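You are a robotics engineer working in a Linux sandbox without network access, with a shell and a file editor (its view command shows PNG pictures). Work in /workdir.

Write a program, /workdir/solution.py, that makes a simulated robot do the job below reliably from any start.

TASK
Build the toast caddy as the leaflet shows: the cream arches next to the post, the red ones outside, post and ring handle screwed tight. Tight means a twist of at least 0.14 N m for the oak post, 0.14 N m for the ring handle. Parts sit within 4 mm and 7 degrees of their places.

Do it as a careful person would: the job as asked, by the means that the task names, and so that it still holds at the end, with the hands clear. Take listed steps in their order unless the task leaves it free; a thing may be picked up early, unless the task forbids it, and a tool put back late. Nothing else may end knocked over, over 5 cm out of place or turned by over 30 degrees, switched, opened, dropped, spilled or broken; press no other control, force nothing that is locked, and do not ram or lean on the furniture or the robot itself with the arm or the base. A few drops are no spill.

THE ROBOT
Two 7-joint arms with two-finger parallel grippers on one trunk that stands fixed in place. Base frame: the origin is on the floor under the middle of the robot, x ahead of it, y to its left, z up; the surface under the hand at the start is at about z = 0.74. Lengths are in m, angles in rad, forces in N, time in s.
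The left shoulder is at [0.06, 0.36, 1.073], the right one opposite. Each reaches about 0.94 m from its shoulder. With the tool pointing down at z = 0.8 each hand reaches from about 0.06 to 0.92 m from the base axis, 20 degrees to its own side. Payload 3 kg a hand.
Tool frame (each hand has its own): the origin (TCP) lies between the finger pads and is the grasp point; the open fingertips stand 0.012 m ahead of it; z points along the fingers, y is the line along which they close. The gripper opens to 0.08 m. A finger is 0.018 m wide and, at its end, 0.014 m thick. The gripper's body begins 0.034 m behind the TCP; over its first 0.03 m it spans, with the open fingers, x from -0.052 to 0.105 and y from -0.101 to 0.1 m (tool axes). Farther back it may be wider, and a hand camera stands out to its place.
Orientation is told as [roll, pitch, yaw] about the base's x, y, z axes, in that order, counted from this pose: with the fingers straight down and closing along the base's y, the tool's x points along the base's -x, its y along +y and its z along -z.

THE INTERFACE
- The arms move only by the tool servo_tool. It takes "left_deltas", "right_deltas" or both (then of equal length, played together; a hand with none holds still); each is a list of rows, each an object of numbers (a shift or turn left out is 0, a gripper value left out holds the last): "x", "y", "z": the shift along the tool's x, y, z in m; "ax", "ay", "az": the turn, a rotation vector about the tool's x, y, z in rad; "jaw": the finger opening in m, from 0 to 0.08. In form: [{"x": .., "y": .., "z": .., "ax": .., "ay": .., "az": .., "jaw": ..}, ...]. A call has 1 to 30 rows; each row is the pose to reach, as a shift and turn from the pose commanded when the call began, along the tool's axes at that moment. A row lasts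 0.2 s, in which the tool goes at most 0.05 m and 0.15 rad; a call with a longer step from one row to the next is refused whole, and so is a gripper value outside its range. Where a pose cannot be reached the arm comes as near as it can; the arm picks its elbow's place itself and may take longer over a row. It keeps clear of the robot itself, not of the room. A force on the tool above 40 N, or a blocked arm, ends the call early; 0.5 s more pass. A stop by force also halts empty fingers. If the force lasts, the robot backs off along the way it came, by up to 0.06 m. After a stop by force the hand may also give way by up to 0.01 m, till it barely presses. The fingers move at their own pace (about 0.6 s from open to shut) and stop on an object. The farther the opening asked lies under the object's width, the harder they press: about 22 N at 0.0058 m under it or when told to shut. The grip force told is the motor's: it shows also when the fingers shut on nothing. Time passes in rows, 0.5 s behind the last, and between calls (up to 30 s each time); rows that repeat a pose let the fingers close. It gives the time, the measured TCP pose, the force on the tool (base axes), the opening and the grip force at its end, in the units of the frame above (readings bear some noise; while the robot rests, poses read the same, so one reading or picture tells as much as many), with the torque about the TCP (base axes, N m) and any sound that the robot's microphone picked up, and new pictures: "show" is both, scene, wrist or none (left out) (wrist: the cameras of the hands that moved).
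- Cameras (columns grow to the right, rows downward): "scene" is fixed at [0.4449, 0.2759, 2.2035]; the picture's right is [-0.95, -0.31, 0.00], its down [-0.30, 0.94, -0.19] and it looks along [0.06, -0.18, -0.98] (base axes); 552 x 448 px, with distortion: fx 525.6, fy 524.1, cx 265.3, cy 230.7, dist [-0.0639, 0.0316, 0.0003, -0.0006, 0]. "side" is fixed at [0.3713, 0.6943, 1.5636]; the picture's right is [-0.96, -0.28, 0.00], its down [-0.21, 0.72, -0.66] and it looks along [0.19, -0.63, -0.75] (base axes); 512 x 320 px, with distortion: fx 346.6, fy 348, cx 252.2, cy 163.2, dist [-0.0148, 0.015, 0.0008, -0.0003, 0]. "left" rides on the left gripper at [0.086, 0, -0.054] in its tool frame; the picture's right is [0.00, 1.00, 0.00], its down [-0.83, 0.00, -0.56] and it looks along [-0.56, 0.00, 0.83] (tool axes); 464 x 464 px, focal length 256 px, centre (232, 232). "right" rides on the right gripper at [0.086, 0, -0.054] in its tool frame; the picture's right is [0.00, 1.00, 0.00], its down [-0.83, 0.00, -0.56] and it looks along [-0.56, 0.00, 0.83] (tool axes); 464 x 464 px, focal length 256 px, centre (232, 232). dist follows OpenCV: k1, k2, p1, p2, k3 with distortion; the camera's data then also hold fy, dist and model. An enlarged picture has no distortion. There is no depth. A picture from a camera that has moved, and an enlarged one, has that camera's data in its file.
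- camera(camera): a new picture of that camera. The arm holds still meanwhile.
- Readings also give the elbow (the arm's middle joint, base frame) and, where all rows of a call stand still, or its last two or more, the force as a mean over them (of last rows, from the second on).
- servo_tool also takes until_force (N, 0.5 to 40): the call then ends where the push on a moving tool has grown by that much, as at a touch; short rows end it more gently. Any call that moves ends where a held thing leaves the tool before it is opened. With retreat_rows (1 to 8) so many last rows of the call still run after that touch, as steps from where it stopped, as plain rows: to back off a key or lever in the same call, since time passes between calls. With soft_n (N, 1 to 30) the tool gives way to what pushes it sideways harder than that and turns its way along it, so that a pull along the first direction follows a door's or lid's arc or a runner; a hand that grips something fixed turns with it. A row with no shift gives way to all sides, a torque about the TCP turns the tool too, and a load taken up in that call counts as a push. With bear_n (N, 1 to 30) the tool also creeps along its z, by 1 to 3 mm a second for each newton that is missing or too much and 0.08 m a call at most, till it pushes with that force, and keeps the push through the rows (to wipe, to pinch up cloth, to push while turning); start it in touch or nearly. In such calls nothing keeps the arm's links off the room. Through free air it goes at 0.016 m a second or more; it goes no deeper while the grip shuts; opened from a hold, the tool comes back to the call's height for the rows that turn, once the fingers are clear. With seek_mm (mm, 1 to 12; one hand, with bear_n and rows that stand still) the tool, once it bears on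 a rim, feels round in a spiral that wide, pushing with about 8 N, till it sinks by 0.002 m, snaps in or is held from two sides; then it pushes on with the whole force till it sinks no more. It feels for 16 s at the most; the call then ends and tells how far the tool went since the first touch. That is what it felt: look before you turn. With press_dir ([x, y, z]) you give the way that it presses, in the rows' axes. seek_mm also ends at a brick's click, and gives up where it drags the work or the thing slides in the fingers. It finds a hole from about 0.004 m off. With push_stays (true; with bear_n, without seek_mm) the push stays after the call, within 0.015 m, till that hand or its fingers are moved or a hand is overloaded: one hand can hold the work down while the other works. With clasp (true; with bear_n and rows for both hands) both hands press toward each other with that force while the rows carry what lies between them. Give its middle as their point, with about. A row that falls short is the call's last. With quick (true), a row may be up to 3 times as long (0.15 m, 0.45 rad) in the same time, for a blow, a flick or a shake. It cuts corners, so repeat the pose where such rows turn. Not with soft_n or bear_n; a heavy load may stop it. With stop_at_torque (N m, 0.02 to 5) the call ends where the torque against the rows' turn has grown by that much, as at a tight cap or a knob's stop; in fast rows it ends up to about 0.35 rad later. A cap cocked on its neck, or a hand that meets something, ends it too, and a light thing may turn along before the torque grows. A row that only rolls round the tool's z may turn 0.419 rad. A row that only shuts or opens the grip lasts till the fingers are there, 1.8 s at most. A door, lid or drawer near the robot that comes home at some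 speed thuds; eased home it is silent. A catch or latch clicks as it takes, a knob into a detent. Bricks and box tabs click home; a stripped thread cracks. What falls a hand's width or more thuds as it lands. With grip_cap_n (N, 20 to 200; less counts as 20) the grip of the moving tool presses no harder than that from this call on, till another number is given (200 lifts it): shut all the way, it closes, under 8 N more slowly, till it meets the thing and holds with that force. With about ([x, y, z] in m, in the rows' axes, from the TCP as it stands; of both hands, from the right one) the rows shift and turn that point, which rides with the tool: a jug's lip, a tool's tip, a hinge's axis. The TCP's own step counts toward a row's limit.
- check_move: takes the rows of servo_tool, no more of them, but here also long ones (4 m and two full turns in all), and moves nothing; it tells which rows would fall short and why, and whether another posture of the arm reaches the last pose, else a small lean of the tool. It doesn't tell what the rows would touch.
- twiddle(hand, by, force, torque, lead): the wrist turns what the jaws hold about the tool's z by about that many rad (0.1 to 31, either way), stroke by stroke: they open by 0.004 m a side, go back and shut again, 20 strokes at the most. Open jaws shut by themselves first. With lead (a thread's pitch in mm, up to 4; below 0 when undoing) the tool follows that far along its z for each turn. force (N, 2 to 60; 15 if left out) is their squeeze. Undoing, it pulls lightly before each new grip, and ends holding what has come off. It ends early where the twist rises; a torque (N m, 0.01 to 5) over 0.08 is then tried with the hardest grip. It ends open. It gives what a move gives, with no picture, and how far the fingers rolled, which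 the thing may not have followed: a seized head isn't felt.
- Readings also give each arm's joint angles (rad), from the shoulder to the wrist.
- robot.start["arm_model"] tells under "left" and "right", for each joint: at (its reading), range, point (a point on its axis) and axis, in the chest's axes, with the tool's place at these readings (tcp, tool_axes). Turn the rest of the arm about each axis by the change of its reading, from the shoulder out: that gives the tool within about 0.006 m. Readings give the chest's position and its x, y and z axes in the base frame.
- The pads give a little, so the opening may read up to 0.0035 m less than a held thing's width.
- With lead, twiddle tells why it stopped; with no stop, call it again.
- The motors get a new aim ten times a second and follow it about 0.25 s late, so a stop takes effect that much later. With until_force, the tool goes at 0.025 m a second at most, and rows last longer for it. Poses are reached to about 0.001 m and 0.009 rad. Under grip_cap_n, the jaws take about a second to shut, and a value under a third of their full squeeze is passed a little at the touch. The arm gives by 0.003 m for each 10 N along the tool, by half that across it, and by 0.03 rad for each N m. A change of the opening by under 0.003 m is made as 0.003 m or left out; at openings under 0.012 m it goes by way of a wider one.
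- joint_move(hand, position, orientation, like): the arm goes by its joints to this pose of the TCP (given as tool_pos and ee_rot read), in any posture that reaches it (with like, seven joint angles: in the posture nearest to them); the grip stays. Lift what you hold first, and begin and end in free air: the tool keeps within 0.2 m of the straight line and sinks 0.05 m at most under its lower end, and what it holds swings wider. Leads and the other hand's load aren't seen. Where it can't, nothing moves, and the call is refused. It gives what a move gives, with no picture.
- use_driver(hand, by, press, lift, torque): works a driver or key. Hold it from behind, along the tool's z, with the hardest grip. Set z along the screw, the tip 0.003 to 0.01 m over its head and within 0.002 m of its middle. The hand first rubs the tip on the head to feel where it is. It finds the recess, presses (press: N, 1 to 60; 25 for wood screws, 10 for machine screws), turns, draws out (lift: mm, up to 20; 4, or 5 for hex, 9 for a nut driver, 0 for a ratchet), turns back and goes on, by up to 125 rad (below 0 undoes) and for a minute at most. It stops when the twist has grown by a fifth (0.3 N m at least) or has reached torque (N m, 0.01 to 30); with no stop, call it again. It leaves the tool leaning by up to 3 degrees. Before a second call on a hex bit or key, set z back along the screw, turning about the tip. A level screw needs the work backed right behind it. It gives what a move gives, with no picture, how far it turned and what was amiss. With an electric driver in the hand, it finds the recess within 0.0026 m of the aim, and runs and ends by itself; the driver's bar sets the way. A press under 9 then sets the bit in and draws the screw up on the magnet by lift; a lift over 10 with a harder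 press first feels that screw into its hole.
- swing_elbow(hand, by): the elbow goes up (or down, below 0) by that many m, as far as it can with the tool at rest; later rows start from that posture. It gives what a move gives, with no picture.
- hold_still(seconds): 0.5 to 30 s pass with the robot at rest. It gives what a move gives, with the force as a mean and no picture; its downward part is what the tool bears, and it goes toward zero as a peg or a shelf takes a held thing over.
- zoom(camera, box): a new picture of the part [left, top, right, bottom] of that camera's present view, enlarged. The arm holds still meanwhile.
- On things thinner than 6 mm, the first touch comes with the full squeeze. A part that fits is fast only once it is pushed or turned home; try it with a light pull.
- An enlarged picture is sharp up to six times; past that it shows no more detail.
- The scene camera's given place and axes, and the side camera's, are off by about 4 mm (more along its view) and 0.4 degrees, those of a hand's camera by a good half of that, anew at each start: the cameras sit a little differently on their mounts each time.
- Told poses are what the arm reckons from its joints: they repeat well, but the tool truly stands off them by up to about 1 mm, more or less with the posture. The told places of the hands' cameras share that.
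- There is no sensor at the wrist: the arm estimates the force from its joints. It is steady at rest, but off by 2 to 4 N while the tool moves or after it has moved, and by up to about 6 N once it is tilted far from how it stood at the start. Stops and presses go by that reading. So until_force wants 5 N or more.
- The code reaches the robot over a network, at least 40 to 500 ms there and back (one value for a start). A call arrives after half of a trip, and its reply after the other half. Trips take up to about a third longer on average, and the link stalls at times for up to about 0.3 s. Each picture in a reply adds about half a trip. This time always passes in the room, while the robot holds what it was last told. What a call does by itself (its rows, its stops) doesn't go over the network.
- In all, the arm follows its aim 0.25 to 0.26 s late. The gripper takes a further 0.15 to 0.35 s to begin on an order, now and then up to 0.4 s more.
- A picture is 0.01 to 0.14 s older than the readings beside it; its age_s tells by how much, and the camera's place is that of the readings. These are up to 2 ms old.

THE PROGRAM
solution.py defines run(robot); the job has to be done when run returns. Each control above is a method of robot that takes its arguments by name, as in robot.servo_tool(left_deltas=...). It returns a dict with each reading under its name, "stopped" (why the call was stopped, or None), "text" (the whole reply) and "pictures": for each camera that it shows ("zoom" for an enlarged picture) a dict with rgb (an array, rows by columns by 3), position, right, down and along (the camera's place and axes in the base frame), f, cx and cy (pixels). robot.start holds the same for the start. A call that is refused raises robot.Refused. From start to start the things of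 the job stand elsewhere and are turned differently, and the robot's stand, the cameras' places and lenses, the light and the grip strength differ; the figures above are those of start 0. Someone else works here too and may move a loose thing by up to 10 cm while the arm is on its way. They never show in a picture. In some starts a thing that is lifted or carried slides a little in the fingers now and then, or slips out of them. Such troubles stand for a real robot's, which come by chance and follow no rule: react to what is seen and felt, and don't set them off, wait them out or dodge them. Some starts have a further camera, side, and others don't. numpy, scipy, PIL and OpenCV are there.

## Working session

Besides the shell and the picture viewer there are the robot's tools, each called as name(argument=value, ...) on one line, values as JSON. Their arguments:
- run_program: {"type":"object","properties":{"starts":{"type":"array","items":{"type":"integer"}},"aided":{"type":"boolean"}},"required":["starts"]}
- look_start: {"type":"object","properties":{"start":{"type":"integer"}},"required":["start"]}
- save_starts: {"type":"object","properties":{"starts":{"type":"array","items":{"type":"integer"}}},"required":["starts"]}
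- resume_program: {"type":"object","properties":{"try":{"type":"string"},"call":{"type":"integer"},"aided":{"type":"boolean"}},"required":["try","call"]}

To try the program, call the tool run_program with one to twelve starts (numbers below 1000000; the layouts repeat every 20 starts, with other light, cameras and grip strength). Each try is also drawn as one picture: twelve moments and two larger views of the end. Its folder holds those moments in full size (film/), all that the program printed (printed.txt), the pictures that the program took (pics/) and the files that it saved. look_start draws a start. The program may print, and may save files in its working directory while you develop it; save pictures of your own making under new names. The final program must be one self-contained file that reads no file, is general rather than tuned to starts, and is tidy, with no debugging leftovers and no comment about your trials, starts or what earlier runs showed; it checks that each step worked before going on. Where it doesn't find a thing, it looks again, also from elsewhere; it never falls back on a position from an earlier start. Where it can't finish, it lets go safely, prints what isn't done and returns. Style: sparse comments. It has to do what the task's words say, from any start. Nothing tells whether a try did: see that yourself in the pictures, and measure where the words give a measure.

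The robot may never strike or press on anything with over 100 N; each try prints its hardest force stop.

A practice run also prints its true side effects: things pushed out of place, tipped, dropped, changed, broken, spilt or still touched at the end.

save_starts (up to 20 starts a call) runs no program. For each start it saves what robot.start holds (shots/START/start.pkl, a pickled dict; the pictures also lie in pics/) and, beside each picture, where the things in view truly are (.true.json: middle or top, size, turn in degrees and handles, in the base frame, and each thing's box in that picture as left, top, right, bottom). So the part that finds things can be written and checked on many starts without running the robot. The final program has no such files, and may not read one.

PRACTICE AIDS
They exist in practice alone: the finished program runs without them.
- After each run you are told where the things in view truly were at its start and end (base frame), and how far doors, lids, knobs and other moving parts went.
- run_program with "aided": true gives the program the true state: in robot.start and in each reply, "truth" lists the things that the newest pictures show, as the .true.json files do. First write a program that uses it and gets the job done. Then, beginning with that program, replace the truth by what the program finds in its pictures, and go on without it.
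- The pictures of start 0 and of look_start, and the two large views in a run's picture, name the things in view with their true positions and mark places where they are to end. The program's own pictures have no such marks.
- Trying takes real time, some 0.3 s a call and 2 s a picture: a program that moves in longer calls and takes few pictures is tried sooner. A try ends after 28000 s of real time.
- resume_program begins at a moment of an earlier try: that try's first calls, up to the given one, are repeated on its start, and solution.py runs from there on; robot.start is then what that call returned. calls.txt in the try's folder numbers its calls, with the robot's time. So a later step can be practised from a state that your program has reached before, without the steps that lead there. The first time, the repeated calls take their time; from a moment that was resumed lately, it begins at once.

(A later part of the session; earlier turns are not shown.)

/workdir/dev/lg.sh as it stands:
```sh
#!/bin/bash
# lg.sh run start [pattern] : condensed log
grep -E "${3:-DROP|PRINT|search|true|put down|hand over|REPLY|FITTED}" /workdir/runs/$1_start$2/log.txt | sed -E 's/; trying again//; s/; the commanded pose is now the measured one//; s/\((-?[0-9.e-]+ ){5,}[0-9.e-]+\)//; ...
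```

run_program(starts=[44,57,58,59,42,43,45,47,48,50,53,56], aided=true)

```text
start 44: the program ran to its end; ended at 1172 s after 618 calls; force stops 0; side effects: none; picture: runs/023_start44/film.png
truly, at the start (base frame, m): toast caddy base middle [0.61, 0.005, 0.755], turned 140.0 degrees; tall arch middle [0.524, 0.323, 0.795], turned -86.0 degrees; tall arch middle [0.529, 0.253, 0.795], turned -86.0 degrees; low arch middle [0.521, 0.358, 0.785], turned -86.0 degrees; low arch middle [0.526, 0.288, 0.785], turned -86.0 degrees; tall arch middle [0.52, -0.287, 0.795], turned -90.0 degrees; tall arch middle [0.52, -0.322, 0.795], turned -90.0 degrees; low arch middle [0.52, -0.252, 0.785], turned -90.0 degrees; low arch middle [0.52, -0.357, 0.785], turned -90.0 degrees; crumb tray middle [0.671, 0.337, 0.755], turned 138.0 degrees; butter pot middle [0.556, 0.412, 0.768], turned -97.0 degrees; crumb tray middle [0.685, -0.283, 0.755], turned -56.0 degrees; jam pot middle [0.71, -0.37, 0.768], turned -90.0 degrees; oak post middle [0.627, 0.409, 0.81], turned -86.0 degrees; ring handle middle [0.565, -0.504, 0.749], turned -95.0 degrees; teal drying board middle [0.595, -0.325, 0.753], turned -90.0 degrees
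truly, at the end (base frame, m): toast caddy base middle [0.608, 0.003, 0.755], turned 140.0 degrees; tall arch middle [0.974, 0.229, 0.745], turned -90.0 degrees; tall arch middle [0.637, -0.021, 0.8], turned -40.0 degrees; low arch middle [0.521, 0.358, 0.785], turned -86.0 degrees; low arch middle [0.526, 0.288, 0.785], turned -86.0 degrees; tall arch middle [0.656, -0.037, 0.8], turned 140.0 degrees; tall arch middle [0.578, 0.029, 0.8], turned 140.0 degrees; low arch middle [0.52, -0.252, 0.785], turned -90.0 degrees; low arch middle [0.52, -0.357, 0.785], turned -90.0 degrees; crumb tray middle [0.552, 0.05, 0.759], turned 140.0 degrees; butter pot middle [0.556, 0.412, 0.768], turned -97.0 degrees; crumb tray middle [0.664, -0.044, 0.759], turned 140.0 degrees; jam pot middle [0.71, -0.37, 0.768], turned -90.0 degrees; oak post middle [0.608, 0.003, 0.82], turned 78.0 degrees; ring handle middle [0.565, -0.504, 0.749], turned -95.0 degrees; teal drying board middle [0.595, -0.325, 0.753], turned -90.0 degrees
Not done: the cream arch could not be fitted. Not fitted: 1 cream arch, 4 red arch, 1 jam pot, 1 butter pot, 1 ring handle

start 57: the program ran to its end; ended at 2090 s after 1207 calls; force stops 0; side effects: none; picture: runs/023_start57/film.png
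truly, at the start (base frame, m): toast caddy base middle [0.655, 0.119, 0.755], turned 4.0 degrees; tall arch middle [0.568, 0.351, 0.795], turned -81.0 degrees; tall arch middle [0.58, 0.281, 0.795], turned -81.0 degrees; low arch middle [0.563, 0.385, 0.785], turned -81.0 degrees; low arch middle [0.574, 0.316, 0.785], turned -81.0 degrees; tall arch middle [0.57, -0.237, 0.795], turned -90.0 degrees; tall arch middle [0.57, -0.272, 0.795], turned -90.0 degrees; low arch middle [0.57, -0.202, 0.785], turned -90.0 degrees; low arch middle [0.57, -0.307, 0.785], turned -90.0 degrees; crumb tray middle [0.737, 0.33, 0.755], turned -81.0 degrees; butter pot middle [0.58, 0.475, 0.765], turned -168.0 degrees; crumb tray middle [0.531, -0.141, 0.752], turned -23.0 degrees; jam pot middle [0.76, -0.32, 0.768], turned -90.0 degrees; oak post middle [0.665, 0.445, 0.81], turned -81.0 degrees; ring handle middle [0.655, -0.356, 0.757], turned -135.0 degrees; teal drying board middle [0.645, -0.275, 0.753], turned -90.0 degrees
truly, at the end (base frame, m): toast caddy base middle [0.631, 0.111, 0.755], turned 5.0 degrees; tall arch middle [0.65, 0.562, 0.788], turned 5.0 degrees; tall arch middle [0.673, 0.115, 0.8], turned 5.0 degrees; low arch middle [0.736, 0.12, 0.789], turned 5.0 degrees; low arch middle [0.715, 0.118, 0.789], turned -175.0 degrees; tall arch middle [0.593, 0.108, 0.8], turned -175.0 degrees; tall arch middle [0.572, 0.106, 0.8], turned -175.0 degrees; low arch middle [0.525, 0.103, 0.789], turned 5.0 degrees; low arch middle [0.547, 0.104, 0.789], turned -175.0 degrees; crumb tray middle [0.703, 0.117, 0.759], turned -175.0 degrees; butter pot middle [0.783, 0.123, 0.772], turned -4.0 degrees; crumb tray middle [0.559, 0.106, 0.759], turned 5.0 degrees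; jam pot middle [0.478, 0.099, 0.772], turned -72.0 degrees; oak post middle [0.631, 0.111, 0.82], turned -55.0 degrees; ring handle middle [0.631, 0.111, 0.903], turned 5.0 degrees; teal drying board middle [0.642, 0.365, 0.753], turned -81.0 degrees
The toast caddy is built.

start 58: the program ran to its end; ended at 2300 s after 1328 calls; force stops 0; side effects: tc handle on the floor; picture: runs/023_start58/film.png
truly, at the start (base frame, m): toast caddy base middle [0.597, -0.013, 0.755], turned 166.0 degrees; tall arch middle [0.52, 0.272, 0.795], turned -90.0 degrees; tall arch middle [0.52, 0.202, 0.795], turned -90.0 degrees; low arch middle [0.52, 0.307, 0.785], turned -90.0 degrees; low arch middle [0.52, 0.237, 0.785], turned -90.0 degrees; tall arch middle [0.505, -0.296, 0.795], turned -81.0 degrees; tall arch middle [0.511, -0.331, 0.795], turned -81.0 degrees; low arch middle [0.499, -0.262, 0.785], turned -81.0 degrees; low arch middle [0.516, -0.365, 0.785], turned -81.0 degrees; crumb tray middle [0.724, 0.193, 0.755], turned -170.0 degrees; butter pot middle [0.735, 0.341, 0.768], turned -14.0 degrees; crumb tray middle [0.611, -0.261, 0.755], turned -50.0 degrees; jam pot middle [0.689, -0.352, 0.768], turned 113.0 degrees; oak post middle [0.63, 0.35, 0.81], turned -90.0 degrees; ring handle middle [0.525, -0.509, 0.749], turned 107.0 degrees; teal drying board middle [0.585, -0.322, 0.753], turned -81.0 degrees
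truly, at the end (base frame, m): toast caddy base middle [0.598, -0.012, 0.755], turned 166.0 degrees; tall arch middle [0.559, -0.003, 0.799], turned -14.0 degrees; tall arch middle [0.54, 0.002, 0.8], turned -14.0 degrees; low arch middle [0.495, 0.013, 0.789], turned -14.0 degrees; low arch middle [0.518, 0.008, 0.789], turned -14.0 degrees; tall arch middle [0.656, -0.027, 0.8], turned 166.0 degrees; tall arch middle [0.639, -0.023, 0.8], turned 166.0 degrees; low arch middle [0.7, -0.039, 0.789], turned 165.0 degrees; low arch middle [0.677, -0.033, 0.789], turned 166.0 degrees; crumb tray middle [0.668, -0.031, 0.759], turned 166.0 degrees; butter pot middle [0.451, 0.025, 0.772], turned -58.0 degrees; crumb tray middle [0.528, 0.006, 0.759], turned -15.0 degrees; jam pot middle [0.746, -0.051, 0.772], turned -135.0 degrees; oak post middle [0.598, -0.012, 0.82], turned 72.0 degrees; ring handle middle [-0.237, 0.299, 0.009], turned 81.0 degrees; teal drying board middle [0.585, -0.322, 0.753], turned -81.0 degrees
Not done: the ring handle could not be fitted. Not fitted: 1 ring handle

start 59: the program ran to its end; ended at 1912 s after 972 calls; force stops 0; side effects: none; picture: runs/023_start59/film.png
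truly, at the start (base frame, m): toast caddy base middle [0.598, -0.044, 0.755], turned -113.0 degrees; tall arch middle [0.518, 0.285, 0.795], turned -91.0 degrees; tall arch middle [0.517, 0.215, 0.795], turned -91.0 degrees; low arch middle [0.518, 0.32, 0.785], turned -91.0 degrees; low arch middle [0.517, 0.25, 0.785], turned -91.0 degrees; tall arch middle [0.52, -0.337, 0.795], turned -90.0 degrees; tall arch middle [0.52, -0.372, 0.795], turned -90.0 degrees; low arch middle [0.52, -0.302, 0.785], turned -90.0 degrees; low arch middle [0.52, -0.407, 0.785], turned -90.0 degrees; crumb tray middle [0.633, 0.282, 0.755], turned -109.0 degrees; butter pot middle [0.759, 0.256, 0.766], turned 162.0 degrees; crumb tray middle [0.709, -0.315, 0.755], turned -59.0 degrees; jam pot middle [0.71, -0.42, 0.768], turned -90.0 degrees; oak post middle [0.629, 0.362, 0.81], turned -91.0 degrees; ring handle middle [0.538, -0.487, 0.754], turned 36.0 degrees; teal drying board middle [0.595, -0.375, 0.753], turned -90.0 degrees
truly, at the end (base frame, m): toast caddy base middle [0.598, -0.041, 0.755], turned -114.0 degrees; tall arch middle [0.623, 0.016, 0.799], turned -114.0 degrees; tall arch middle [0.616, -0.002, 0.8], turned 66.0 degrees; low arch middle [0.642, 0.056, 0.789], turned 66.0 degrees; low arch middle [0.554, -0.137, 0.789], turned -114.0 degrees; tall arch middle [0.583, -0.075, 0.8], turned -114.0 degrees; tall arch middle [0.573, -0.095, 0.8], turned -114.0 degrees; low arch middle [0.564, -0.115, 0.789], turned -114.0 degrees; low arch middle [0.633, 0.036, 0.789], turned -114.0 degrees; crumb tray middle [0.568, -0.108, 0.759], turned -113.0 degrees; butter pot middle [0.661, 0.099, 0.772], turned 85.0 degrees; crumb tray middle [0.627, 0.026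, 0.759], turned 66.0 degrees; jam pot middle [0.536, -0.18, 0.772], turned 10.0 degrees; oak post middle [0.598, -0.041, 0.82], turned 69.0 degrees; ring handle middle [0.598, -0.041, 0.903], turned -114.0 degrees; teal drying board middle [0.595, -0.375, 0.753], turned -90.0 degrees
The toast caddy is built.

start 42: the program ran to its end; ended at 1391 s after 692 calls; force stops 0; side effects: none; picture: runs/023_start42/film.png
truly, at the start (base frame, m): toast caddy base middle [0.644, 0.06, 0.755], turned -103.0 degrees; tall arch middle [0.525, 0.386, 0.795], turned -85.0 degrees; tall arch middle [0.532, 0.316, 0.795], turned -85.0 degrees; low arch middle [0.522, 0.421, 0.785], turned -85.0 degrees; low arch middle [0.528, 0.351, 0.785], turned -85.0 degrees; tall arch middle [0.52, -0.237, 0.795], turned -90.0 degrees; tall arch middle [0.52, -0.272, 0.795], turned -90.0 degrees; low arch middle [0.52, -0.202, 0.785], turned -90.0 degrees; low arch middle [0.52, -0.307, 0.785], turned -90.0 degrees; crumb tray middle [0.659, 0.357, 0.755], turned -85.0 degrees; butter pot middle [0.756, 0.353, 0.768], turned 19.0 degrees; crumb tray middle [0.658, -0.214, 0.755], turned -151.0 degrees; jam pot middle [0.71, -0.32, 0.768], turned -90.0 degrees; oak post middle [0.627, 0.474, 0.81], turned -85.0 degrees; ring handle middle [0.61, -0.358, 0.757], turned -111.0 degrees; teal drying board middle [0.599, 0.396, 0.753], turned -85.0 degrees
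truly, at the end (base frame, m): toast caddy base middle [0.647, 0.061, 0.755], turned -104.0 degrees; tall arch middle [0.656, 0.1, 0.8], turned 77.0 degrees; tall arch middle [0.661, 0.119, 0.8], turned 76.0 degrees; low arch middle [0.672, 0.164, 0.789], turned 76.0 degrees; low arch middle [0.667, 0.143, 0.789], turned 76.0 degrees; tall arch middle [0.638, 0.024, 0.8], turned -104.0 degrees; tall arch middle [0.632, 0.003, 0.8], turned -104.0 degrees; low arch middle [0.628, -0.019, 0.789], turned -104.0 degrees; low arch middle [0.621, -0.042, 0.789], turned -104.0 degrees; crumb tray middle [0.63, -0.009, 0.759], turned 77.0 degrees; butter pot middle [0.682, 0.209, 0.772], turned 89.0 degrees; crumb tray middle [0.664, 0.133, 0.759], turned -103.0 degrees; jam pot middle [0.61, -0.089, 0.772], turned 31.0 degrees; oak post middle [0.647, 0.061, 0.82], turned -110.0 degrees; ring handle middle [0.647, 0.061, 0.903], turned 77.0 degrees; teal drying board middle [0.599, 0.396, 0.753], turned -85.0 degrees
The toast caddy is built.

start 43: the program ran to its end; ended at 1302 s after 730 calls; force stops 0; side effects: none; picture: runs/023_start43/film.png
truly, at the start (base frame, m): toast caddy base middle [0.55, 0.057, 0.755], turned 82.0 degrees; tall arch middle [0.366, 0.376, 0.795], turned -91.0 degrees; tall arch middle [0.365, 0.306, 0.795], turned -91.0 degrees; low arch middle [0.367, 0.411, 0.785], turned -91.0 degrees; low arch middle [0.365, 0.341, 0.785], turned -91.0 degrees; tall arch middle [0.37, -0.237, 0.795], turned -90.0 degrees; tall arch middle [0.37, -0.272, 0.795], turned -90.0 degrees; low arch middle [0.37, -0.202, 0.785], turned -90.0 degrees; low arch middle [0.37, -0.307, 0.785], turned -90.0 degrees; crumb tray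 middle [0.478, 0.336, 0.755], turned -123.0 degrees; butter pot middle [0.578, 0.466, 0.768], turned 31.0 degrees; crumb tray middle [0.522, -0.242, 0.755], turned -16.0 degrees; jam pot middle [0.56, -0.32, 0.768], turned -90.0 degrees; oak post middle [0.478, 0.452, 0.81], turned -91.0 degrees; ring handle middle [0.452, -0.428, 0.749], turned 146.0 degrees; teal drying board middle [0.445, -0.275, 0.753], turned -90.0 degrees
truly, at the end (base frame, m): toast caddy base middle [0.55, 0.058, 0.755], turned 82.0 degrees; tall arch middle [0.559, 0.12, 0.8], turned 82.0 degrees; tall arch middle [0.556, 0.098, 0.8], turned 82.0 degrees; low arch middle [0.563, 0.142, 0.789], turned 82.0 degrees; low arch middle [0.565, 0.163, 0.789], turned -99.0 degrees; tall arch middle [0.544, 0.022, 0.8], turned -98.0 degrees; tall arch middle [0.542, 0.0, 0.8], turned -98.0 degrees; low arch middle [0.538, -0.024, 0.789], turned -98.0 degrees; low arch middle [0.535, -0.045, 0.789], turned -98.0 degrees; crumb tray middle [0.561, 0.131, 0.759], turned -99.0 degrees; butter pot middle [0.572, 0.209, 0.772], turned 40.0 degrees; crumb tray middle [0.54, -0.014, 0.759], turned -98.0 degrees; jam pot middle [0.528, -0.092, 0.772], turned -179.0 degrees; oak post middle [0.55, 0.058, 0.82], turned -70.0 degrees; ring handle middle [0.55, 0.058, 0.903], turned -98.0 degrees; teal drying board middle [0.441, 0.378, 0.753], turned -91.0 degrees
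The toast caddy is built.

start 45: the program ran to its end; ended at 1636 s after 869 calls; force stops 0; side effects: none; picture: runs/023_start45/film.png
truly, at the start (base frame, m): toast caddy base middle [0.63, 0.05, 0.755], turned -90.0 degrees; tall arch middle [0.52, 0.372, 0.795], turned -90.0 degrees; tall arch middle [0.52, 0.302, 0.795], turned -90.0 degrees; low arch middle [0.52, 0.407, 0.785], turned -90.0 degrees; low arch middle [0.52, 0.337, 0.785], turned -90.0 degrees; tall arch middle [0.52, -0.237, 0.795], turned -90.0 degrees; tall arch middle [0.52, -0.272, 0.795], turned -90.0 degrees; low arch middle [0.52, -0.202, 0.785], turned -90.0 degrees; low arch middle [0.52, -0.307, 0.785], turned -90.0 degrees; crumb tray middle [0.685, 0.298, 0.755], turned 117.0 degrees; butter pot middle [0.484, 0.494, 0.765], turned -40.0 degrees; crumb tray middle [0.676, -0.198, 0.755], turned -150.0 degrees; jam pot middle [0.71, -0.32, 0.768], turned -90.0 degrees; oak post middle [0.63, 0.45, 0.81], turned -90.0 degrees; ring handle middle [0.544, -0.357, 0.757], turned -107.0 degrees; teal drying board middle [0.595, -0.275, 0.753], turned -90.0 degrees
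truly, at the end (base frame, m): toast caddy base middle [0.629, 0.051, 0.755], turned -89.0 degrees; tall arch middle [0.629, 0.014, 0.8], turned -89.0 degrees; tall arch middle [0.629, 0.091, 0.799], turned -89.0 degrees; low arch middle [0.627, 0.157, 0.789], turned -89.0 degrees; low arch middle [0.629, 0.135, 0.789], turned 91.0 degrees; tall arch middle [0.628, 0.111, 0.8], turned 91.0 degrees; tall arch middle [0.63, -0.008, 0.8], turned 91.0 degrees; low arch middle [0.63, -0.031, 0.789], turned -89.0 degrees; low arch middle [0.63, -0.055, 0.789], turned 91.0 degrees; crumb tray middle [0.628, 0.125, 0.759], turned 91.0 degrees; butter pot middle [0.627, 0.204, 0.772], turned 61.0 degrees; crumb tray middle [0.63, -0.023, 0.761], turned 92.0 degrees; jam pot middle [0.63, -0.101, 0.772], turned 0.0 degrees; oak post middle [0.629, 0.051, 0.82], turned 7.0 degrees; ring handle middle [0.629, 0.051, 0.903], turned -90.0 degrees; teal drying board middle [0.595, 0.375, 0.753], turned -90.0 degrees
The toast caddy is built.

start 47: the program ran to its end; ended at 1820 s after 1046 calls; force stops 0; side effects: none; picture: runs/023_start47/film.png
truly, at the start (base frame, m): toast caddy base middle [0.569, 0.09, 0.755], turned -88.0 degrees; tall arch middle [0.42, 0.422, 0.795], turned -90.0 degrees; tall arch middle [0.42, 0.352, 0.795], turned -90.0 degrees; low arch middle [0.42, 0.457, 0.785], turned -90.0 degrees; low arch middle [0.42, 0.387, 0.785], turned -90.0 degrees; tall arch middle [0.423, -0.184, 0.795], turned -91.0 degrees; tall arch middle [0.422, -0.219, 0.795], turned -91.0 degrees; low arch middle [0.423, -0.149, 0.785], turned -91.0 degrees; low arch middle [0.422, -0.254, 0.785], turned -91.0 degrees; crumb tray middle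 [0.571, 0.333, 0.755], turned 6.0 degrees; butter pot middle [0.603, 0.515, 0.768], turned -119.0 degrees; crumb tray middle [0.534, -0.219, 0.755], turned -75.0 degrees; jam pot middle [0.611, -0.27, 0.768], turned -91.0 degrees; oak post middle [0.53, 0.5, 0.81], turned -90.0 degrees; ring handle middle [0.532, -0.323, 0.757], turned 165.0 degrees; teal drying board middle [0.495, 0.425, 0.753], turned -90.0 degrees
truly, at the end (base frame, m): toast caddy base middle [0.57, 0.089, 0.755], turned -88.0 degrees; tall arch middle [0.571, 0.049, 0.8], turned -88.0 degrees; tall arch middle [0.571, 0.027, 0.8], turned -88.0 degrees; low arch middle [0.567, 0.195, 0.789], turned -88.0 degrees; low arch middle [0.568, 0.171, 0.789], turned -88.0 degrees; tall arch middle [0.569, 0.151, 0.8], turned 92.0 degrees; tall arch middle [0.568, 0.129, 0.8], turned 91.0 degrees; low arch middle [0.572, 0.005, 0.789], turned 92.0 degrees; low arch middle [0.572, -0.017, 0.789], turned 91.0 degrees; crumb tray middle [0.573, 0.015, 0.759], turned -88.0 degrees; butter pot middle [0.566, 0.241, 0.772], turned -164.0 degrees; crumb tray middle [0.568, 0.163, 0.759], turned -89.0 degrees; jam pot middle [0.574, -0.064, 0.772], turned -170.0 degrees; oak post middle [0.57, 0.089, 0.82], turned 23.0 degrees; ring handle middle [0.57, 0.089, 0.903], turned -90.0 degrees; teal drying board middle [0.497, 0.425, 0.753], turned -90.0 degrees
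The toast caddy is built.

start 48: the program ran to its end; ended at 2030 s after 1017 calls; force stops 2, the hardest at 57 N; side effects: tc arch6 on the floor; picture: runs/023_start48/film.png
truly, at the start (base frame, m): toast caddy base middle [0.48, -0.1, 0.755], turned -90.0 degrees; tall arch middle [0.365, 0.21, 0.795], turned -85.0 degrees; tall arch middle [0.372, 0.14, 0.795], turned -85.0 degrees; low arch middle [0.362, 0.245, 0.785], turned -85.0 degrees; low arch middle [0.368, 0.175, 0.785], turned -85.0 degrees; tall arch middle [0.364, -0.376, 0.795], turned -89.0 degrees; tall arch middle [0.365, -0.411, 0.795], turned -89.0 degrees; low arch middle [0.363, -0.341, 0.785], turned -89.0 degrees; low arch middle [0.365, -0.446, 0.785], turned -89.0 degrees; crumb tray middle [0.567, 0.21, 0.755], turned 166.0 degrees; butter pot middle [0.59, 0.134, 0.768], turned 7.0 degrees; crumb tray middle [0.537, -0.348, 0.755], turned 0.0 degrees; jam pot middle [0.556, -0.456, 0.768], turned -89.0 degrees; oak post middle [0.468, 0.297, 0.81], turned -85.0 degrees; ring handle middle [0.341, -0.529, 0.752], turned 173.0 degrees; teal drying board middle [0.44, -0.413, 0.753], turned -89.0 degrees
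truly, at the end (base frame, m): toast caddy base middle [0.481, -0.101, 0.755], turned -91.0 degrees; tall arch middle [0.482, -0.042, 0.8], turned 89.0 degrees; tall arch middle [0.481, -0.061, 0.8], turned 89.0 degrees; low arch middle [0.479, -0.185, 0.789], turned 89.0 degrees; low arch middle [0.482, -0.017, 0.789], turned -91.0 degrees; tall arch middle [0.399, -0.116, 0.761], turned -148.0 degrees; tall arch middle [0.48, -0.161, 0.8], turned -91.0 degrees; low arch middle [0.384, -0.126, 0.002], turned -101.0 degrees; low arch middle [0.482, 0.005, 0.789], turned -91.0 degrees; crumb tray middle [0.482, -0.029, 0.759], turned 89.0 degrees; butter pot middle [0.59, 0.134, 0.768], turned 7.0 degrees; crumb tray middle [0.48, -0.174, 0.759], turned -91.0 degrees; jam pot middle [0.556, -0.456, 0.768], turned -89.0 degrees; oak post middle [0.481, -0.101, 0.82], turned -129.0 degrees; ring handle middle [0.341, -0.529, 0.752], turned 173.0 degrees; teal drying board middle [0.44, -0.413, 0.753], turned -89.0 degrees
Not done: the red arch could not be fitted. Not fitted: 1 red arch, 1 jam pot, 1 butter pot, 1 ring handle

start 50: the program ran to its end; ended at 2411 s after 1098 calls; force stops 0; side effects: none; picture: runs/023_start50/film.png
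truly, at the start (base frame, m): toast caddy base middle [0.671, 0.103, 0.755], turned 133.0 degrees; tall arch middle [0.57, 0.422, 0.795], turned -90.0 degrees; tall arch middle [0.57, 0.352, 0.795], turned -90.0 degrees; low arch middle [0.57, 0.457, 0.785], turned -90.0 degrees; low arch middle [0.57, 0.387, 0.785], turned -90.0 degrees; tall arch middle [0.572, -0.18, 0.795], turned -92.0 degrees; tall arch middle [0.57, -0.215, 0.795], turned -92.0 degrees; low arch middle [0.573, -0.145, 0.785], turned -92.0 degrees; low arch middle [0.569, -0.25, 0.785], turned -92.0 degrees; crumb tray middle [0.771, 0.399, 0.755], turned -169.0 degrees; butter pot middle [0.77, 0.544, 0.765], turned 126.0 degrees; crumb tray middle [0.734, -0.174, 0.755], turned 36.0 degrees; jam pot middle [0.758, -0.271, 0.768], turned -92.0 degrees; oak post middle [0.68, 0.5, 0.81], turned -90.0 degrees; ring handle middle [0.582, -0.307, 0.757], turned -99.0 degrees; teal drying board middle [0.645, -0.221, 0.753], turned -92.0 degrees
truly, at the end (base frame, m): toast caddy base middle [0.643, 0.136, 0.755], turned 132.0 degrees; tall arch middle [0.682, 0.091, 0.8], turned -48.0 degrees; tall arch middle [0.672, 0.104, 0.8], turned -48.0 degrees; low arch middle [0.713, 0.057, 0.789], turned 131.0 degrees; low arch middle [0.699, 0.073, 0.789], turned -48.0 degrees; tall arch middle [0.603, 0.18, 0.8], turned -48.0 degrees; tall arch middle [0.615, 0.168, 0.8], turned 132.0 degrees; low arch middle [0.588, 0.197, 0.789], turned 132.0 degrees; low arch middle [0.572, 0.215, 0.789], turned 132.0 degrees; crumb tray middle [0.594, 0.189, 0.759], turned -48.0 degrees; butter pot middle [0.541, 0.25, 0.772], turned -40.0 degrees; crumb tray middle [0.69, 0.081, 0.759], turned 132.0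 degrees; jam pot middle [0.745, 0.021, 0.772], turned -79.0 degrees; oak post middle [0.643, 0.136, 0.82], turned -167.0 degrees; ring handle middle [0.643, 0.136, 0.903], turned 132.0 degrees; teal drying board middle [0.645, 0.425, 0.753], turned -90.0 degrees
The toast caddy is built.

start 53: the program ran to its end; ended at 1689 s after 1341 calls; force stops 0; side effects: none; picture: runs/023_start53/film.png
truly, at the start (base frame, m): toast caddy base middle [0.566, 0.003, 0.755], turned -77.0 degrees; tall arch middle [0.42, 0.322, 0.795], turned -90.0 degrees; tall arch middle [0.42, 0.252, 0.795], turned -90.0 degrees; low arch middle [0.42, 0.357, 0.785], turned -90.0 degrees; low arch middle [0.42, 0.287, 0.785], turned -90.0 degrees; tall arch middle [0.42, -0.287, 0.795], turned -90.0 degrees; tall arch middle [0.42, -0.322, 0.795], turned -90.0 degrees; low arch middle [0.42, -0.252, 0.785], turned -90.0 degrees; low arch middle [0.42, -0.357, 0.785], turned -90.0 degrees; crumb tray middle [0.55, 0.322, 0.755], turned -74.0 degrees; butter pot middle [0.627, 0.445, 0.765], turned -55.0 degrees; crumb tray middle [0.577, -0.269, 0.755], turned -52.0 degrees; jam pot middle [0.556, -0.366, 0.768], turned -93.0 degrees; oak post middle [0.53, 0.4, 0.81], turned -90.0 degrees; ring handle middle [0.46, -0.461, 0.751], turned 27.0 degrees; teal drying board middle [0.495, 0.325, 0.753], turned -90.0 degrees
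truly, at the end (base frame, m): toast caddy base middle [0.564, 0.004, 0.755], turned -79.0 degrees; tall arch middle [0.42, 0.322, 0.795], turned -90.0 degrees; tall arch middle [0.576, -0.057, 0.8], turned -79.0 degrees; low arch middle [0.42, 0.357, 0.785], turned -90.0 degrees; low arch middle [0.42, 0.287, 0.785], turned -90.0 degrees; tall arch middle [0.405, 0.105, 0.742], turned 22.0 degrees; tall arch middle [0.571, -0.033, 0.8], turned -79.0 degrees; low arch middle [0.42, -0.252, 0.785], turned -90.0 degrees; low arch middle [0.42, -0.36, 0.785], turned -90.0 degrees; crumb tray middle [0.55, 0.075, 0.759], turned -79.0 degrees; butter pot middle [0.627, 0.445, 0.765], turned -55.0 degrees; crumb tray middle [0.578, -0.068, 0.759], turned -79.0 degrees; jam pot middle [0.556, -0.368, 0.768], turned -93.0 degrees; oak post middle [0.564, 0.004, 0.82], turned -128.0 degrees; ring handle middle [0.46, -0.463, 0.751], turned 28.0 degrees; teal drying board middle [0.495, -0.327, 0.753], turned -90.0 degrees
Not done: the cream arch could not be fitted. Not fitted: 2 cream arch, 4 red arch, 1 jam pot, 1 butter pot, 1 ring handle

start 56: the program ran to its end; ended at 1434 s after 849 calls; force stops 0; side effects: none; picture: runs/023_start56/film.png
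truly, at the start (base frame, m): toast caddy base middle [0.547, -0.103, 0.755], turned -113.0 degrees; tall arch middle [0.473, 0.241, 0.795], turned -94.0 degrees; tall arch middle [0.468, 0.171, 0.795], turned -94.0 degrees; low arch middle [0.476, 0.275, 0.785], turned -94.0 degrees; low arch middle [0.47, 0.206, 0.785], turned -94.0 degrees; tall arch middle [0.47, -0.387, 0.795], turned -90.0 degrees; tall arch middle [0.47, -0.422, 0.795], turned -90.0 degrees; low arch middle [0.47, -0.352, 0.785], turned -90.0 degrees; low arch middle [0.47, -0.457, 0.785], turned -90.0 degrees; crumb tray middle [0.61, 0.218, 0.755], turned -116.0 degrees; butter pot middle [0.689, 0.18, 0.768], turned 62.0 degrees; crumb tray middle [0.6, -0.38, 0.755], turned -90.0 degrees; jam pot middle [0.66, -0.47, 0.768], turned -90.0 degrees; oak post middle [0.589, 0.31, 0.81], turned -94.0 degrees; ring handle middle [0.529, -0.561, 0.749], turned -94.0 degrees; teal drying board middle [0.545, -0.425, 0.753], turned -90.0 degrees
truly, at the end (base frame, m): toast caddy base middle [0.546, -0.1, 0.755], turned -114.0 degrees; tall arch middle [0.521, -0.156, 0.8], turned -114.0 degrees; tall arch middle [0.531, -0.134, 0.8], turned 66.0 degrees; low arch middle [0.512, -0.175, 0.789], turned 66.0 degrees; low arch middle [0.502, -0.196, 0.789], turned 66.0 degrees; tall arch middle [0.573, -0.041, 0.8], turned -114.0 degrees; tall arch middle [0.562, -0.063, 0.8], turned -114.0 degrees; low arch middle [0.589, -0.003, 0.789], turned -114.0 degrees; low arch middle [0.581, -0.023, 0.789], turned -114.0 degrees; crumb tray middle [0.516, -0.167, 0.759], turned -114.0 degrees; butter pot middle [0.609, 0.04, 0.772], turned 127.0 degrees; crumb tray middle [0.576, -0.033, 0.759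], turned 65.0 degrees; jam pot middle [0.483, -0.239, 0.772], turned 24.0 degrees; oak post middle [0.546, -0.1, 0.82], turned -121.0 degrees; ring handle middle [0.546, -0.1, 0.903], turned -114.0 degrees; teal drying board middle [0.545, -0.425, 0.753], turned -90.0 degrees
The toast caddy is built.
```

```bash
cd /workdir/dev
W=150 ./lg.sh 023 57 "DROP|PRINT|put down|hand over|nudge|FITTED|REPLY|review|search|true" | head -90
```

```text
13 t82 DROP oak post [655 118 958]
17 t106 search oak post 0.12 [656 117 810] [-0.02 0.04 1.00]  ..#20
18 t106   true [838 -103 752] err 292 tilt 90 2
21 t127 search oak post 0.16 [654 119 807] [-0.04 -0.01 1.00]  ..#24 #25 #26
22 t127   true [838 -103 752] err 294 tilt 90 3
24 t158 search oak post 0.12 [653 117 808] [0.01 0.01 1.00]  ..#30
25 t158   true [838 -103 752] err 293 tilt 90 1
26 t158 PRINT no oak post in sight that can be picked up
31 t203 search oak post 0.061 [674 -575 759] [0.04 -0.99 0.14]  ..#41
32 t203   true [838 -103 752] err 500 tilt 90 82
33 t203 PRINT no oak post in sight that can be picked up
38 t259 search oak post 0.68 [840 -103 757] [-0.49 -0.87 -0.08]  ..#52
39 t259   true [838 -103 752] err 5 tilt 90 95
44 t301 hand over 0
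[oak ok] [crumb ok] [crumb ok] 106 t590 DROP cream arch [667 150 1020]
110 t617 search cream arch 0.49 [719 -97 746] [0.45 0.89 0.03]  ..#91
111 t617   true [719 -97 742] err 4 tilt 90 88
113 t647 search cream arch 0.77 [720 -98 744] [0.46 0.89 0.00]  ..#95
114 t647   true [719 -97 742] err 2 tilt 90 90
119 t675 hand over 4
[cream ok] 137 t748 DROP cream arch [680 170 999]
141 t778 search cream arch 0.32 [670 132 801] [0.06 -0.01 1.00]  ..#111
142 t778   true [650 562 788] err 430 tilt 0 3
[cream ok] [cream ok] 174 t890 DROP cream arch [568 74 958]
178 t918 search cream arch 0.67 [564 114 801] [-0.07 -0.01 1.00]  ..#132
179 t918   true [650 562 788] err 457 tilt 0 4
[cream ok] 185 t940 DROP red arch [647 262 980]
189 t966 search red arch 0.73 [489 188 754] [-0.81 0.56 -0.17]  ..#139
190 t966   true [489 188 753] err 1 tilt 98 100
192 t986 search red arch 1.0 [490 188 754] [-0.81 0.56 -0.16]  ..#143
193 t986   true [489 188 753] err 1 tilt 98 99
198 t1002 PRINT the fingers met something on the way to the red arch
201 t1024 search red arch 0.98 [490 188 754] [-0.81 0.56 -0.16]  ..#150
202 t1024   true [489 188 753] err 1 tilt 98 99
207 t1048 hand over 4
[red ok] [red ok] [red ok] 254 t1213 DROP red arch [540 25 921]
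258 t1245 search red arch 0.87 [504 20 751] [-0.85 -0.52 -0.04]  ..#182
259 t1245   true [504 20 750] err 2 tilt 91 93
264 t1274 hand over 4
268 t1305 REPLY right hand out of reach, approached as far as the arm can: row 3 (row 3: joint 1, 7 at its end (1 is at the shoulder); short by 0.005 
270 t1306 REPLY right hand out of reach, approached as far as the arm can: row 1 (row 1: joint 1, 7 at its end (1 is at the shoulder); short by 0.004 
274 t1313 REPLY right hand out of reach, approached as far as the arm can: row 1 (row 1: joint 1, 7 at its end (1 is at the shoulder); short by 0.01 m
275 t1315 PRINT row 1 steps farther than a row can; nothing moved
[red ok] [butter ok] [jam ok] 317 t1466 PRINT the fingers met something on the way to the ring handle
320 t1492 search ring handle 0.6 [655 -356 758] [-0.70 0.68 -0.24]  ..#215
321 t1492   true [655 -356 757] err 1 tilt 101 104
326 t1520 hand over 0
[ring ok] 351 t1691 review crumb tray 0.79 [0.50 -0.41 0.01] [-36 -21 5]
352 t1691 review crumb tray 0.8 [0.76 0.57 0.18] [-30 3 -4]
353 t1691 review cream arch 0.058 [-3.4 -8.5 6.4] [64 21 -21]
354 t1691 review cream arch 0.44 [-0.2 -1.0 0.2] [-5.7 -1.8 5.2]
355 t1691 review cream arch 0.51 [1.2 -0.1 0.6] [60 -34 5]
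356 t1691 review cream arch 0.62 [0.15 0.40 0.38] [67 -2 6]
357 t1691 review red arch 0.38 [-0.24 -0.47 -0.16] [3.8 5.9 2.3]
358 t1691 review red arch 0.49 [0.15 -0.19 -0.42] [3 -20 3]
359 t1691 review red arch 0.56 [-1.7 1.3 1.4] [12 56 1]
360 t1691 review red arch 0.52 [0.38 -0.33 0.04] [-4.0 -14.2 13.9]
361 t1691 review butter pot 0.82 [-1.2 -0.0 0.2] [-3 25 7]
362 t1691 review jam pot 0.76 [1.4 0.8 -0.2] [12 -35 -8]
363 t1691 review ring handle 0.62 [-1.2 0.6 -0.0] [7 43 96]
366 t1717 search cream arch 1.0 [693 115 801] [0.01 -0.00 1.00]  ..#237
367 t1717   true [650 562 788] err 449 tilt 0 0
370 t1729 PRINT the cream arch is not where it was
373 t1755 search cream arch 0.86 [693 115 800] [-0.00 -0.01 1.00]  ..#243
374 t1755   true [650 562 788] err 449 tilt 0 0
377 t1762 PRINT the cream arch is not where it was
380 t1785 search cream arch 0.79 [693 116 801] [-0.01 0.03 1.00]  ..#249
381 t1785   true [650 562 788] err 448 tilt 0 1
385 t1798 PRINT the cream arch is not where it was
388 t1821 search cream arch 0.63 [693 115 801] [-0.01 -0.02 1.00]  ..#256
389 t1821   true [650 562 788] err 449 tilt 0 1
392 t1827 PRINT the cream arch is not where it was
395 t1854 search cream arch 0.7 [693 116 800] [0.00 0.01 1.00]  ..#262
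396 t1854   true [650 562 788] err 449 tilt 0 0
399 t1860 PRINT the cream arch is not where it was
402 t1883 search cream arch 0.64 [693 115 801] [-0.00 -0.01 1.00]  ..#268
403 t1883   true [650 562 788] err 449 tilt 0 1
407 t1893 PRINT the cream arch is not where it was
410 t1921 search cream arch 0.77 [693 115 801] [-0.01 0.01 1.00]  ..#275
411 t1921   true [650 562 788] err 449 tilt 0 1
414 t1927 PRINT the cream arch is not where it was
417 t1952 search cream arch 0.9 [693 116 801] [0.00 -0.00 1.00]  ..#281
418 t1952   true [650 562 788] err 449 tilt 0 0
421 t1958 PRINT the cream arch is not where it was
424 t1982 search cream arch 0.81 [693 115 801] [-0.01 0.01 1.00]  ..#287
425 t1982   true [650 562 788] err 449 tilt 0 1
428 t1987 PRINT the cream arch is not where it was
431 t2013 search cream arch 0.84 [693 115 801] [-0.00 -0.00 1.00]  ..#293
432 t2013   true [650 562 788] err 449 tilt 0 0
435 t2020 PRINT the cream arch is not where it was
```

```bash
cd /workdir/dev; sed -n '107,184p' /workdir/runs/023_start57/log.txt | cut -c1-200 | sed -E 's/\((-?[0-9.e-]+ ){5,}[0-9.e-]+\)//' | grep -v anchor; tail -12 /workdir/runs/023_start57/log.txt | cut -c1-200
```

```text
106 t590 DROP cream arch [667 150 1020]
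107 t593 PRINT the cream arch slipped out of the fingers; trying again
108 t599   base [-0.20 0.40 -0.01] 0.062 0.88
109 t617   base [0.04 -0.25 0.08] 0.0091 0.84
110 t617 search cream arch 0.49 [719 -97 746] [0.45 0.89 0.03]  #88 #89 #90 #91
111 t617   true [719 -97 742] err 4 tilt 90 88
112 t647   base [0.03 0.92 -0.38] -0.039 0.82
113 t647 search cream arch 0.77 [720 -98 744] [0.46 0.89 0.00]  #92 #93 #94 #95
114 t647   true [719 -97 742] err 2 tilt 90 90
115 t647 chose right cream arch [720 -98 744] 1.9 0 0.014 [48 8 62] [-0.01 0.02 -1.00]
116 t659 see 0.77 [-1.0 2.0 -2.2] 1.1 #96
117 t664 see 0.76 [0.8 -1.0 1.9] 0.8 #96 #97
118 t670 grip 0.015 1.3 None
119 t675 hand over 4
120 t679 see 0.5 [0.89 0.72 -0.18] 1.0 #98
121 t681 see 0.6 [-0.06 -0.11 0.06] 0.61 #98 #99
122 t687 grip 0.0045 0.54 None
123 t699   base [-0.33 -0.21 -0.10] 0.018 0.88
126 t708 held 0.97 slid [-2.0 -1.0 0.9] [-5.3 13.5 -1.5] at [-3 -0 45] [-1.6 15.4 -1.4] #101 #102
127 t716 lowered -2.0 [0.19 -0.32 0.65] [1.2 1.4 -0.6] True
130 t720 check 0.87 [-0.44 0.06 0.62] [-2.5 2.5 -0.2]
131 t720 FITTED cream arch
132 t723 unwind right [-2.4 0.9 2.3 2.6 -0.6 1.3 0.3]
133 t729 chose left cream arch [569 349 797] 3.7 2 0.005 [31 0 90] [-0.43 -0.08 -0.90]
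134 t733 see 0.84 [-0.16 0.82 -0.50] 1.8 #105
135 t736 see 0.88 [0.15 0.24 -0.57] 0.74 #105 #106
136 t741 grip 0.0045 0.41 None
137 t748 DROP cream arch [680 170 999]
138 t751 PRINT the cream arch slipped out of the fingers; trying again
139 t757   base [0.12 -0.54 0.27] 0.049 0.86
140 t778   base [-0.21 0.08 0.23] -0.083 0.9
141 t778 search cream arch 0.32 [670 132 801] [0.06 -0.01 1.00]  #108 #109 #110 #111
142 t778   true [650 562 788] err 430 tilt 0 3
143 t778 chose left cream arch [670 132 801] 3.2 2 0.005 [31 0 90] [-0.03 -0.42 -0.91]
144 t784 see 0.41 [-0.7 -15.0 -1.4] 1.3 #112
145 t792 see 0.86 [0.82 0.86 0.67] 0.45 #112 #113
146 t797 grip 0.0045 0.26 None
147 t801   base [-0.02 0.07 -0.12] 0.0077 0.89
150 t810 held 0.93 slid [0.94 -0.31 0.97] [1.2 6.3 -4.3] at [1 0 45] [4.5 6.3 -4.4] #115 #116
151 t818 lowered -2.0 [-0.69 -0.89 0.82] [-3.6 8.3 2.5] True
154 t821 check 0.91 [1.1 -0.7 0.8] [-5 -33 2]
155 t821 FITTED cream arch
156 t826 chose right cream arch [570 -237 796] 4.0 2 0.005 [31 0 90] [-0.42 0.01 -0.91]
157 t831 see 0.69 [-0.3 1.2 -0.0] 1.6 #119
158 t836 see 0.84 [1.5 -1.8 0.7] 2.1 #119 #120
159 t842 grip 0.0045 0.94 None
160 t848   base [0.58 -0.81 0.27] 0.061 0.88
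161 t852     no reach left [494 158 1025] [0.11 -0.05 -0.99] 0.23 left hand would fall short: row 6 (row 6: the arm would meet the other arm; short by 0.03 m and 0.052 rad; no clear posture reaches th
164 t855 held 0.95 slid [2.1 1.6 -0.1] [5 -34 3] at [2 0 44] [5 -35 4] #122 #123
165 t863 lowered -2.0 [-0.2 0.3 1.1] [4.6 2.8 6.2] True
168 t866 check 0.89 [-0.25 0.56 0.90] [-29 10 -3141]
169 t866 FITTED cream arch
170 t870 chose right cream arch [571 -271 796] 3.7 1 0.005 [40 0 85] [-0.55 0.01 -0.83]
171 t873 see 0.74 [0.12 -0.81 0.94] 1.6 #126
172 t876 see 0.86 [-0.03 0.57 -0.16] 1.0 #126 #127
173 t882 grip 0.0042 1.2 None
174 t890 DROP cream arch [568 74 958]
175 t892 PRINT the cream arch slipped out of the fingers; trying again
176 t900   base [-0.12 0.04 0.12] -0.15 0.85
177 t918   base [-0.36 0.21 -0.09] -0.075 0.84
178 t918 search cream arch 0.67 [564 114 801] [-0.07 -0.01 1.00]  #129 #130 #131 #132
179 t918   true [650 562 788] err 457 tilt 0 4
180 t918 FITTED cream arch
181 t918 chose left red arch [573 315 786] 3.6 2 0.005 [40 0 64] [-0.53 -0.10 -0.84]
182 t925 see 0.6 [2.5 2.0 -2.6] 1.9 #133
183 t928 see 0.77 [-1.1 -1.3 1.5] 1.3 #133 #134
442 t2050 see 0.38 [-2.0 -0.8 -2.1] 0.88 #300 #301
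443 t2056 grip 0.0045 0.81 None
444 t2060   base [0.06 0.57 -0.47] -0.084 0.78
445 t2072    anchor [-0.24 -0.03 -0.66] 0.75 #303
446 t2072    anchor [0.3 -1.3 0.2] 0.9 #304
447 t2072 held 0.88 slid [2.7 -0.9 -0.7] [-3 -38 0] at [2 -2 44] [-5 -39 -5] #303 #304
448 t2079 lowered -2.0 [1.2 0.1 3.0] [0.3 -1.4 -6.6] True
449 t2083    anchor [0.14 -0.33 0.38] 0.68 #305
450 t2083    anchor [-0.6 -1.4 0.6] 0.8 #306
451 t2083 check 0.66 [-0.5 0.5 1.6] [65 -21 -4]
452 t2083 FITTED cream arch
453 t2083 PRINT The toast caddy is built.
```

```bash
cd /workdir/dev; for s in 44 58; do echo == $s; W=120 ./lg.sh 023 $s "DROP|PRINT|put down|hand over|nudge|FITTED|REPLY|search|true" | awk '/true/ {printf "   TRUE %s %s %s err %s\n",$4,$5,$6,$8; next} {print}' | head -36; done
```

```text
== 44
[oak ok] [crumb ok] [crumb ok] 61 t293 DROP cream arch [645 38 998]
65 t322 search cream arch 0.21 [540 198 761] [-0.30 0.72 -0.63]  ..#45
   TRUE [974 229 745] err 435
70 t363 search cream arch 0.97 [973 225 748] [0.03 -1.00 0.05]  ..#55
   TRUE [974 229 745] err 5
[cream ok] [cream ok] [cream ok] 111 t507 PRINT no cream arch in sight that can be picked up
114 t535 search cream arch 0.93 [974 227 746] [0.03 -1.00 0.05]  ..#81
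   TRUE [974 229 745] err 3
116 t535 PRINT no cream arch in sight that can be picked up
119 t577 search cream arch 0.77 [973 226 746] [0.03 -1.00 0.04]  ..#86
   TRUE [974 229 745] err 3
121 t581 PRINT no cream arch in sight that can be picked up
124 t613 search cream arch 0.92 [972 225 747] [0.03 -1.00 0.05]  ..#91
   TRUE [974 229 745] err 4
126 t617 PRINT no cream arch in sight that can be picked up
134 t650 search cream arch 0.82 [972 225 746] [0.03 -1.00 0.04]  ..#96
   TRUE [974 229 745] err 5
136 t654 PRINT no cream arch in sight that can be picked up
144 t685 search cream arch 0.86 [973 227 745] [0.03 -1.00 0.04]  ..#101
   TRUE [974 229 745] err 2
146 t690 PRINT no cream arch in sight that can be picked up
149 t719 search cream arch 0.98 [974 226 745] [0.04 -1.00 0.05]  ..#106
   TRUE [974 229 745] err 3
151 t724 PRINT no cream arch in sight that can be picked up
154 t756 search cream arch 0.97 [975 226 745] [0.04 -1.00 0.05]  ..#111
   TRUE [974 229 745] err 4
156 t756 PRINT no cream arch in sight that can be picked up
159 t795 search cream arch 0.94 [974 226 747] [0.03 -1.00 0.04]  ..#116
   TRUE [974 229 745] err 4
161 t795 PRINT no cream arch in sight that can be picked up
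164 t830 search cream arch 0.91 [976 227 744] [0.05 -1.00 0.03]  ..#121
   TRUE [974 229 745] err 4
166 t830 PRINT no cream arch in sight that can be picked up
170 t872 search cream arch 0.92 [973 226 748] [0.03 -1.00 0.04]  ..#126
   TRUE [974 229 745] err 5
172 t872 PRINT no cream arch in sight that can be picked up
== 58
13 t84 DROP oak post [621 258 921]
17 t120 search oak post 0.26 [624 296 811] [-0.00 0.02 1.00]  ..#20
   TRUE [625 297 810] err 2
[oak ok] [crumb ok] 59 t337 put down [650 -140 747] 45.8
[crumb ok] [cream ok] [cream ok] [cream ok] [cream ok] [red ok] 144 t683 DROP red arch [557 -233 960]
148 t708 search red arch 0.77 [524 -206 749] [-0.03 0.99 -0.15]  ..#89
   TRUE [523 -206 748] err 1
154 t732 hand over 4
[red ok] 204 t851 PRINT the red arch does not go in
238 t892 PRINT the red arch does not go in
[red ok] [red ok] [butter ok] [jam ok] 304 t1093 DROP ring handle [452 -1 1031]
308 t1128 search ring handle 0.091 [454 17 781] [0.25 0.46 0.85]  ..#173
   TRUE [-237 299 9] err 1074
312 t1154 search ring handle 0.2 [438 2 797] [-0.21 0.47 -0.86]  ..#177 #178 #179
   TRUE [-237 299 9] err 1080
315 t1187 search ring handle 0.12 [440 16 788] [-0.30 0.43 -0.85]  ..#183
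   TRUE [-237 299 9] err 1070
317 t1187 PRINT no ring handle in sight that can be picked up
321 t1216 search ring handle 0.17 [446 31 796] [0.55 0.60 -0.58]  ..#188 #189 #190
   TRUE [-237 299 9] err 1076
324 t1248 search ring handle 0.17 [448 27 797] [0.61 0.53 -0.58]  ..#194
   TRUE [-237 299 9] err 1079
327 t1260 PRINT no ring handle in sight that can be picked up
331 t1284 search ring handle 0.19 [442 5 810] [-0.21 -0.09 -0.97]  ..#199 #200 #201
   TRUE [-237 299 9] err 1090
334 t1314 search ring handle 0.087 [459 17 799] [0.32 -0.26 -0.91]  ..#205
   TRUE [-237 299 9] err 1090
336 t1314 PRINT no ring handle in sight that can be picked up
340 t1344 search ring handle 0.3 [451 28 812] [-0.35 0.54 -0.77]  ..#210 #211 #212
   TRUE [-237 299 9] err 1092
343 t1371 search ring handle 0.12 [450 23 812] [-0.40 0.55 -0.73]  ..#216
   TRUE [-237 299 9] err 1092
345 t1371 PRINT no ring handle in sight that can be picked up
349 t1404 search ring handle 0.22 [453 30 808] [0.17 0.68 -0.71]  ..#221 #222 #223
   TRUE [-237 299 9] err 1089
352 t1437 search ring handle 0.14 [449 30 797] [-0.72 0.20 -0.67]  ..#227
```

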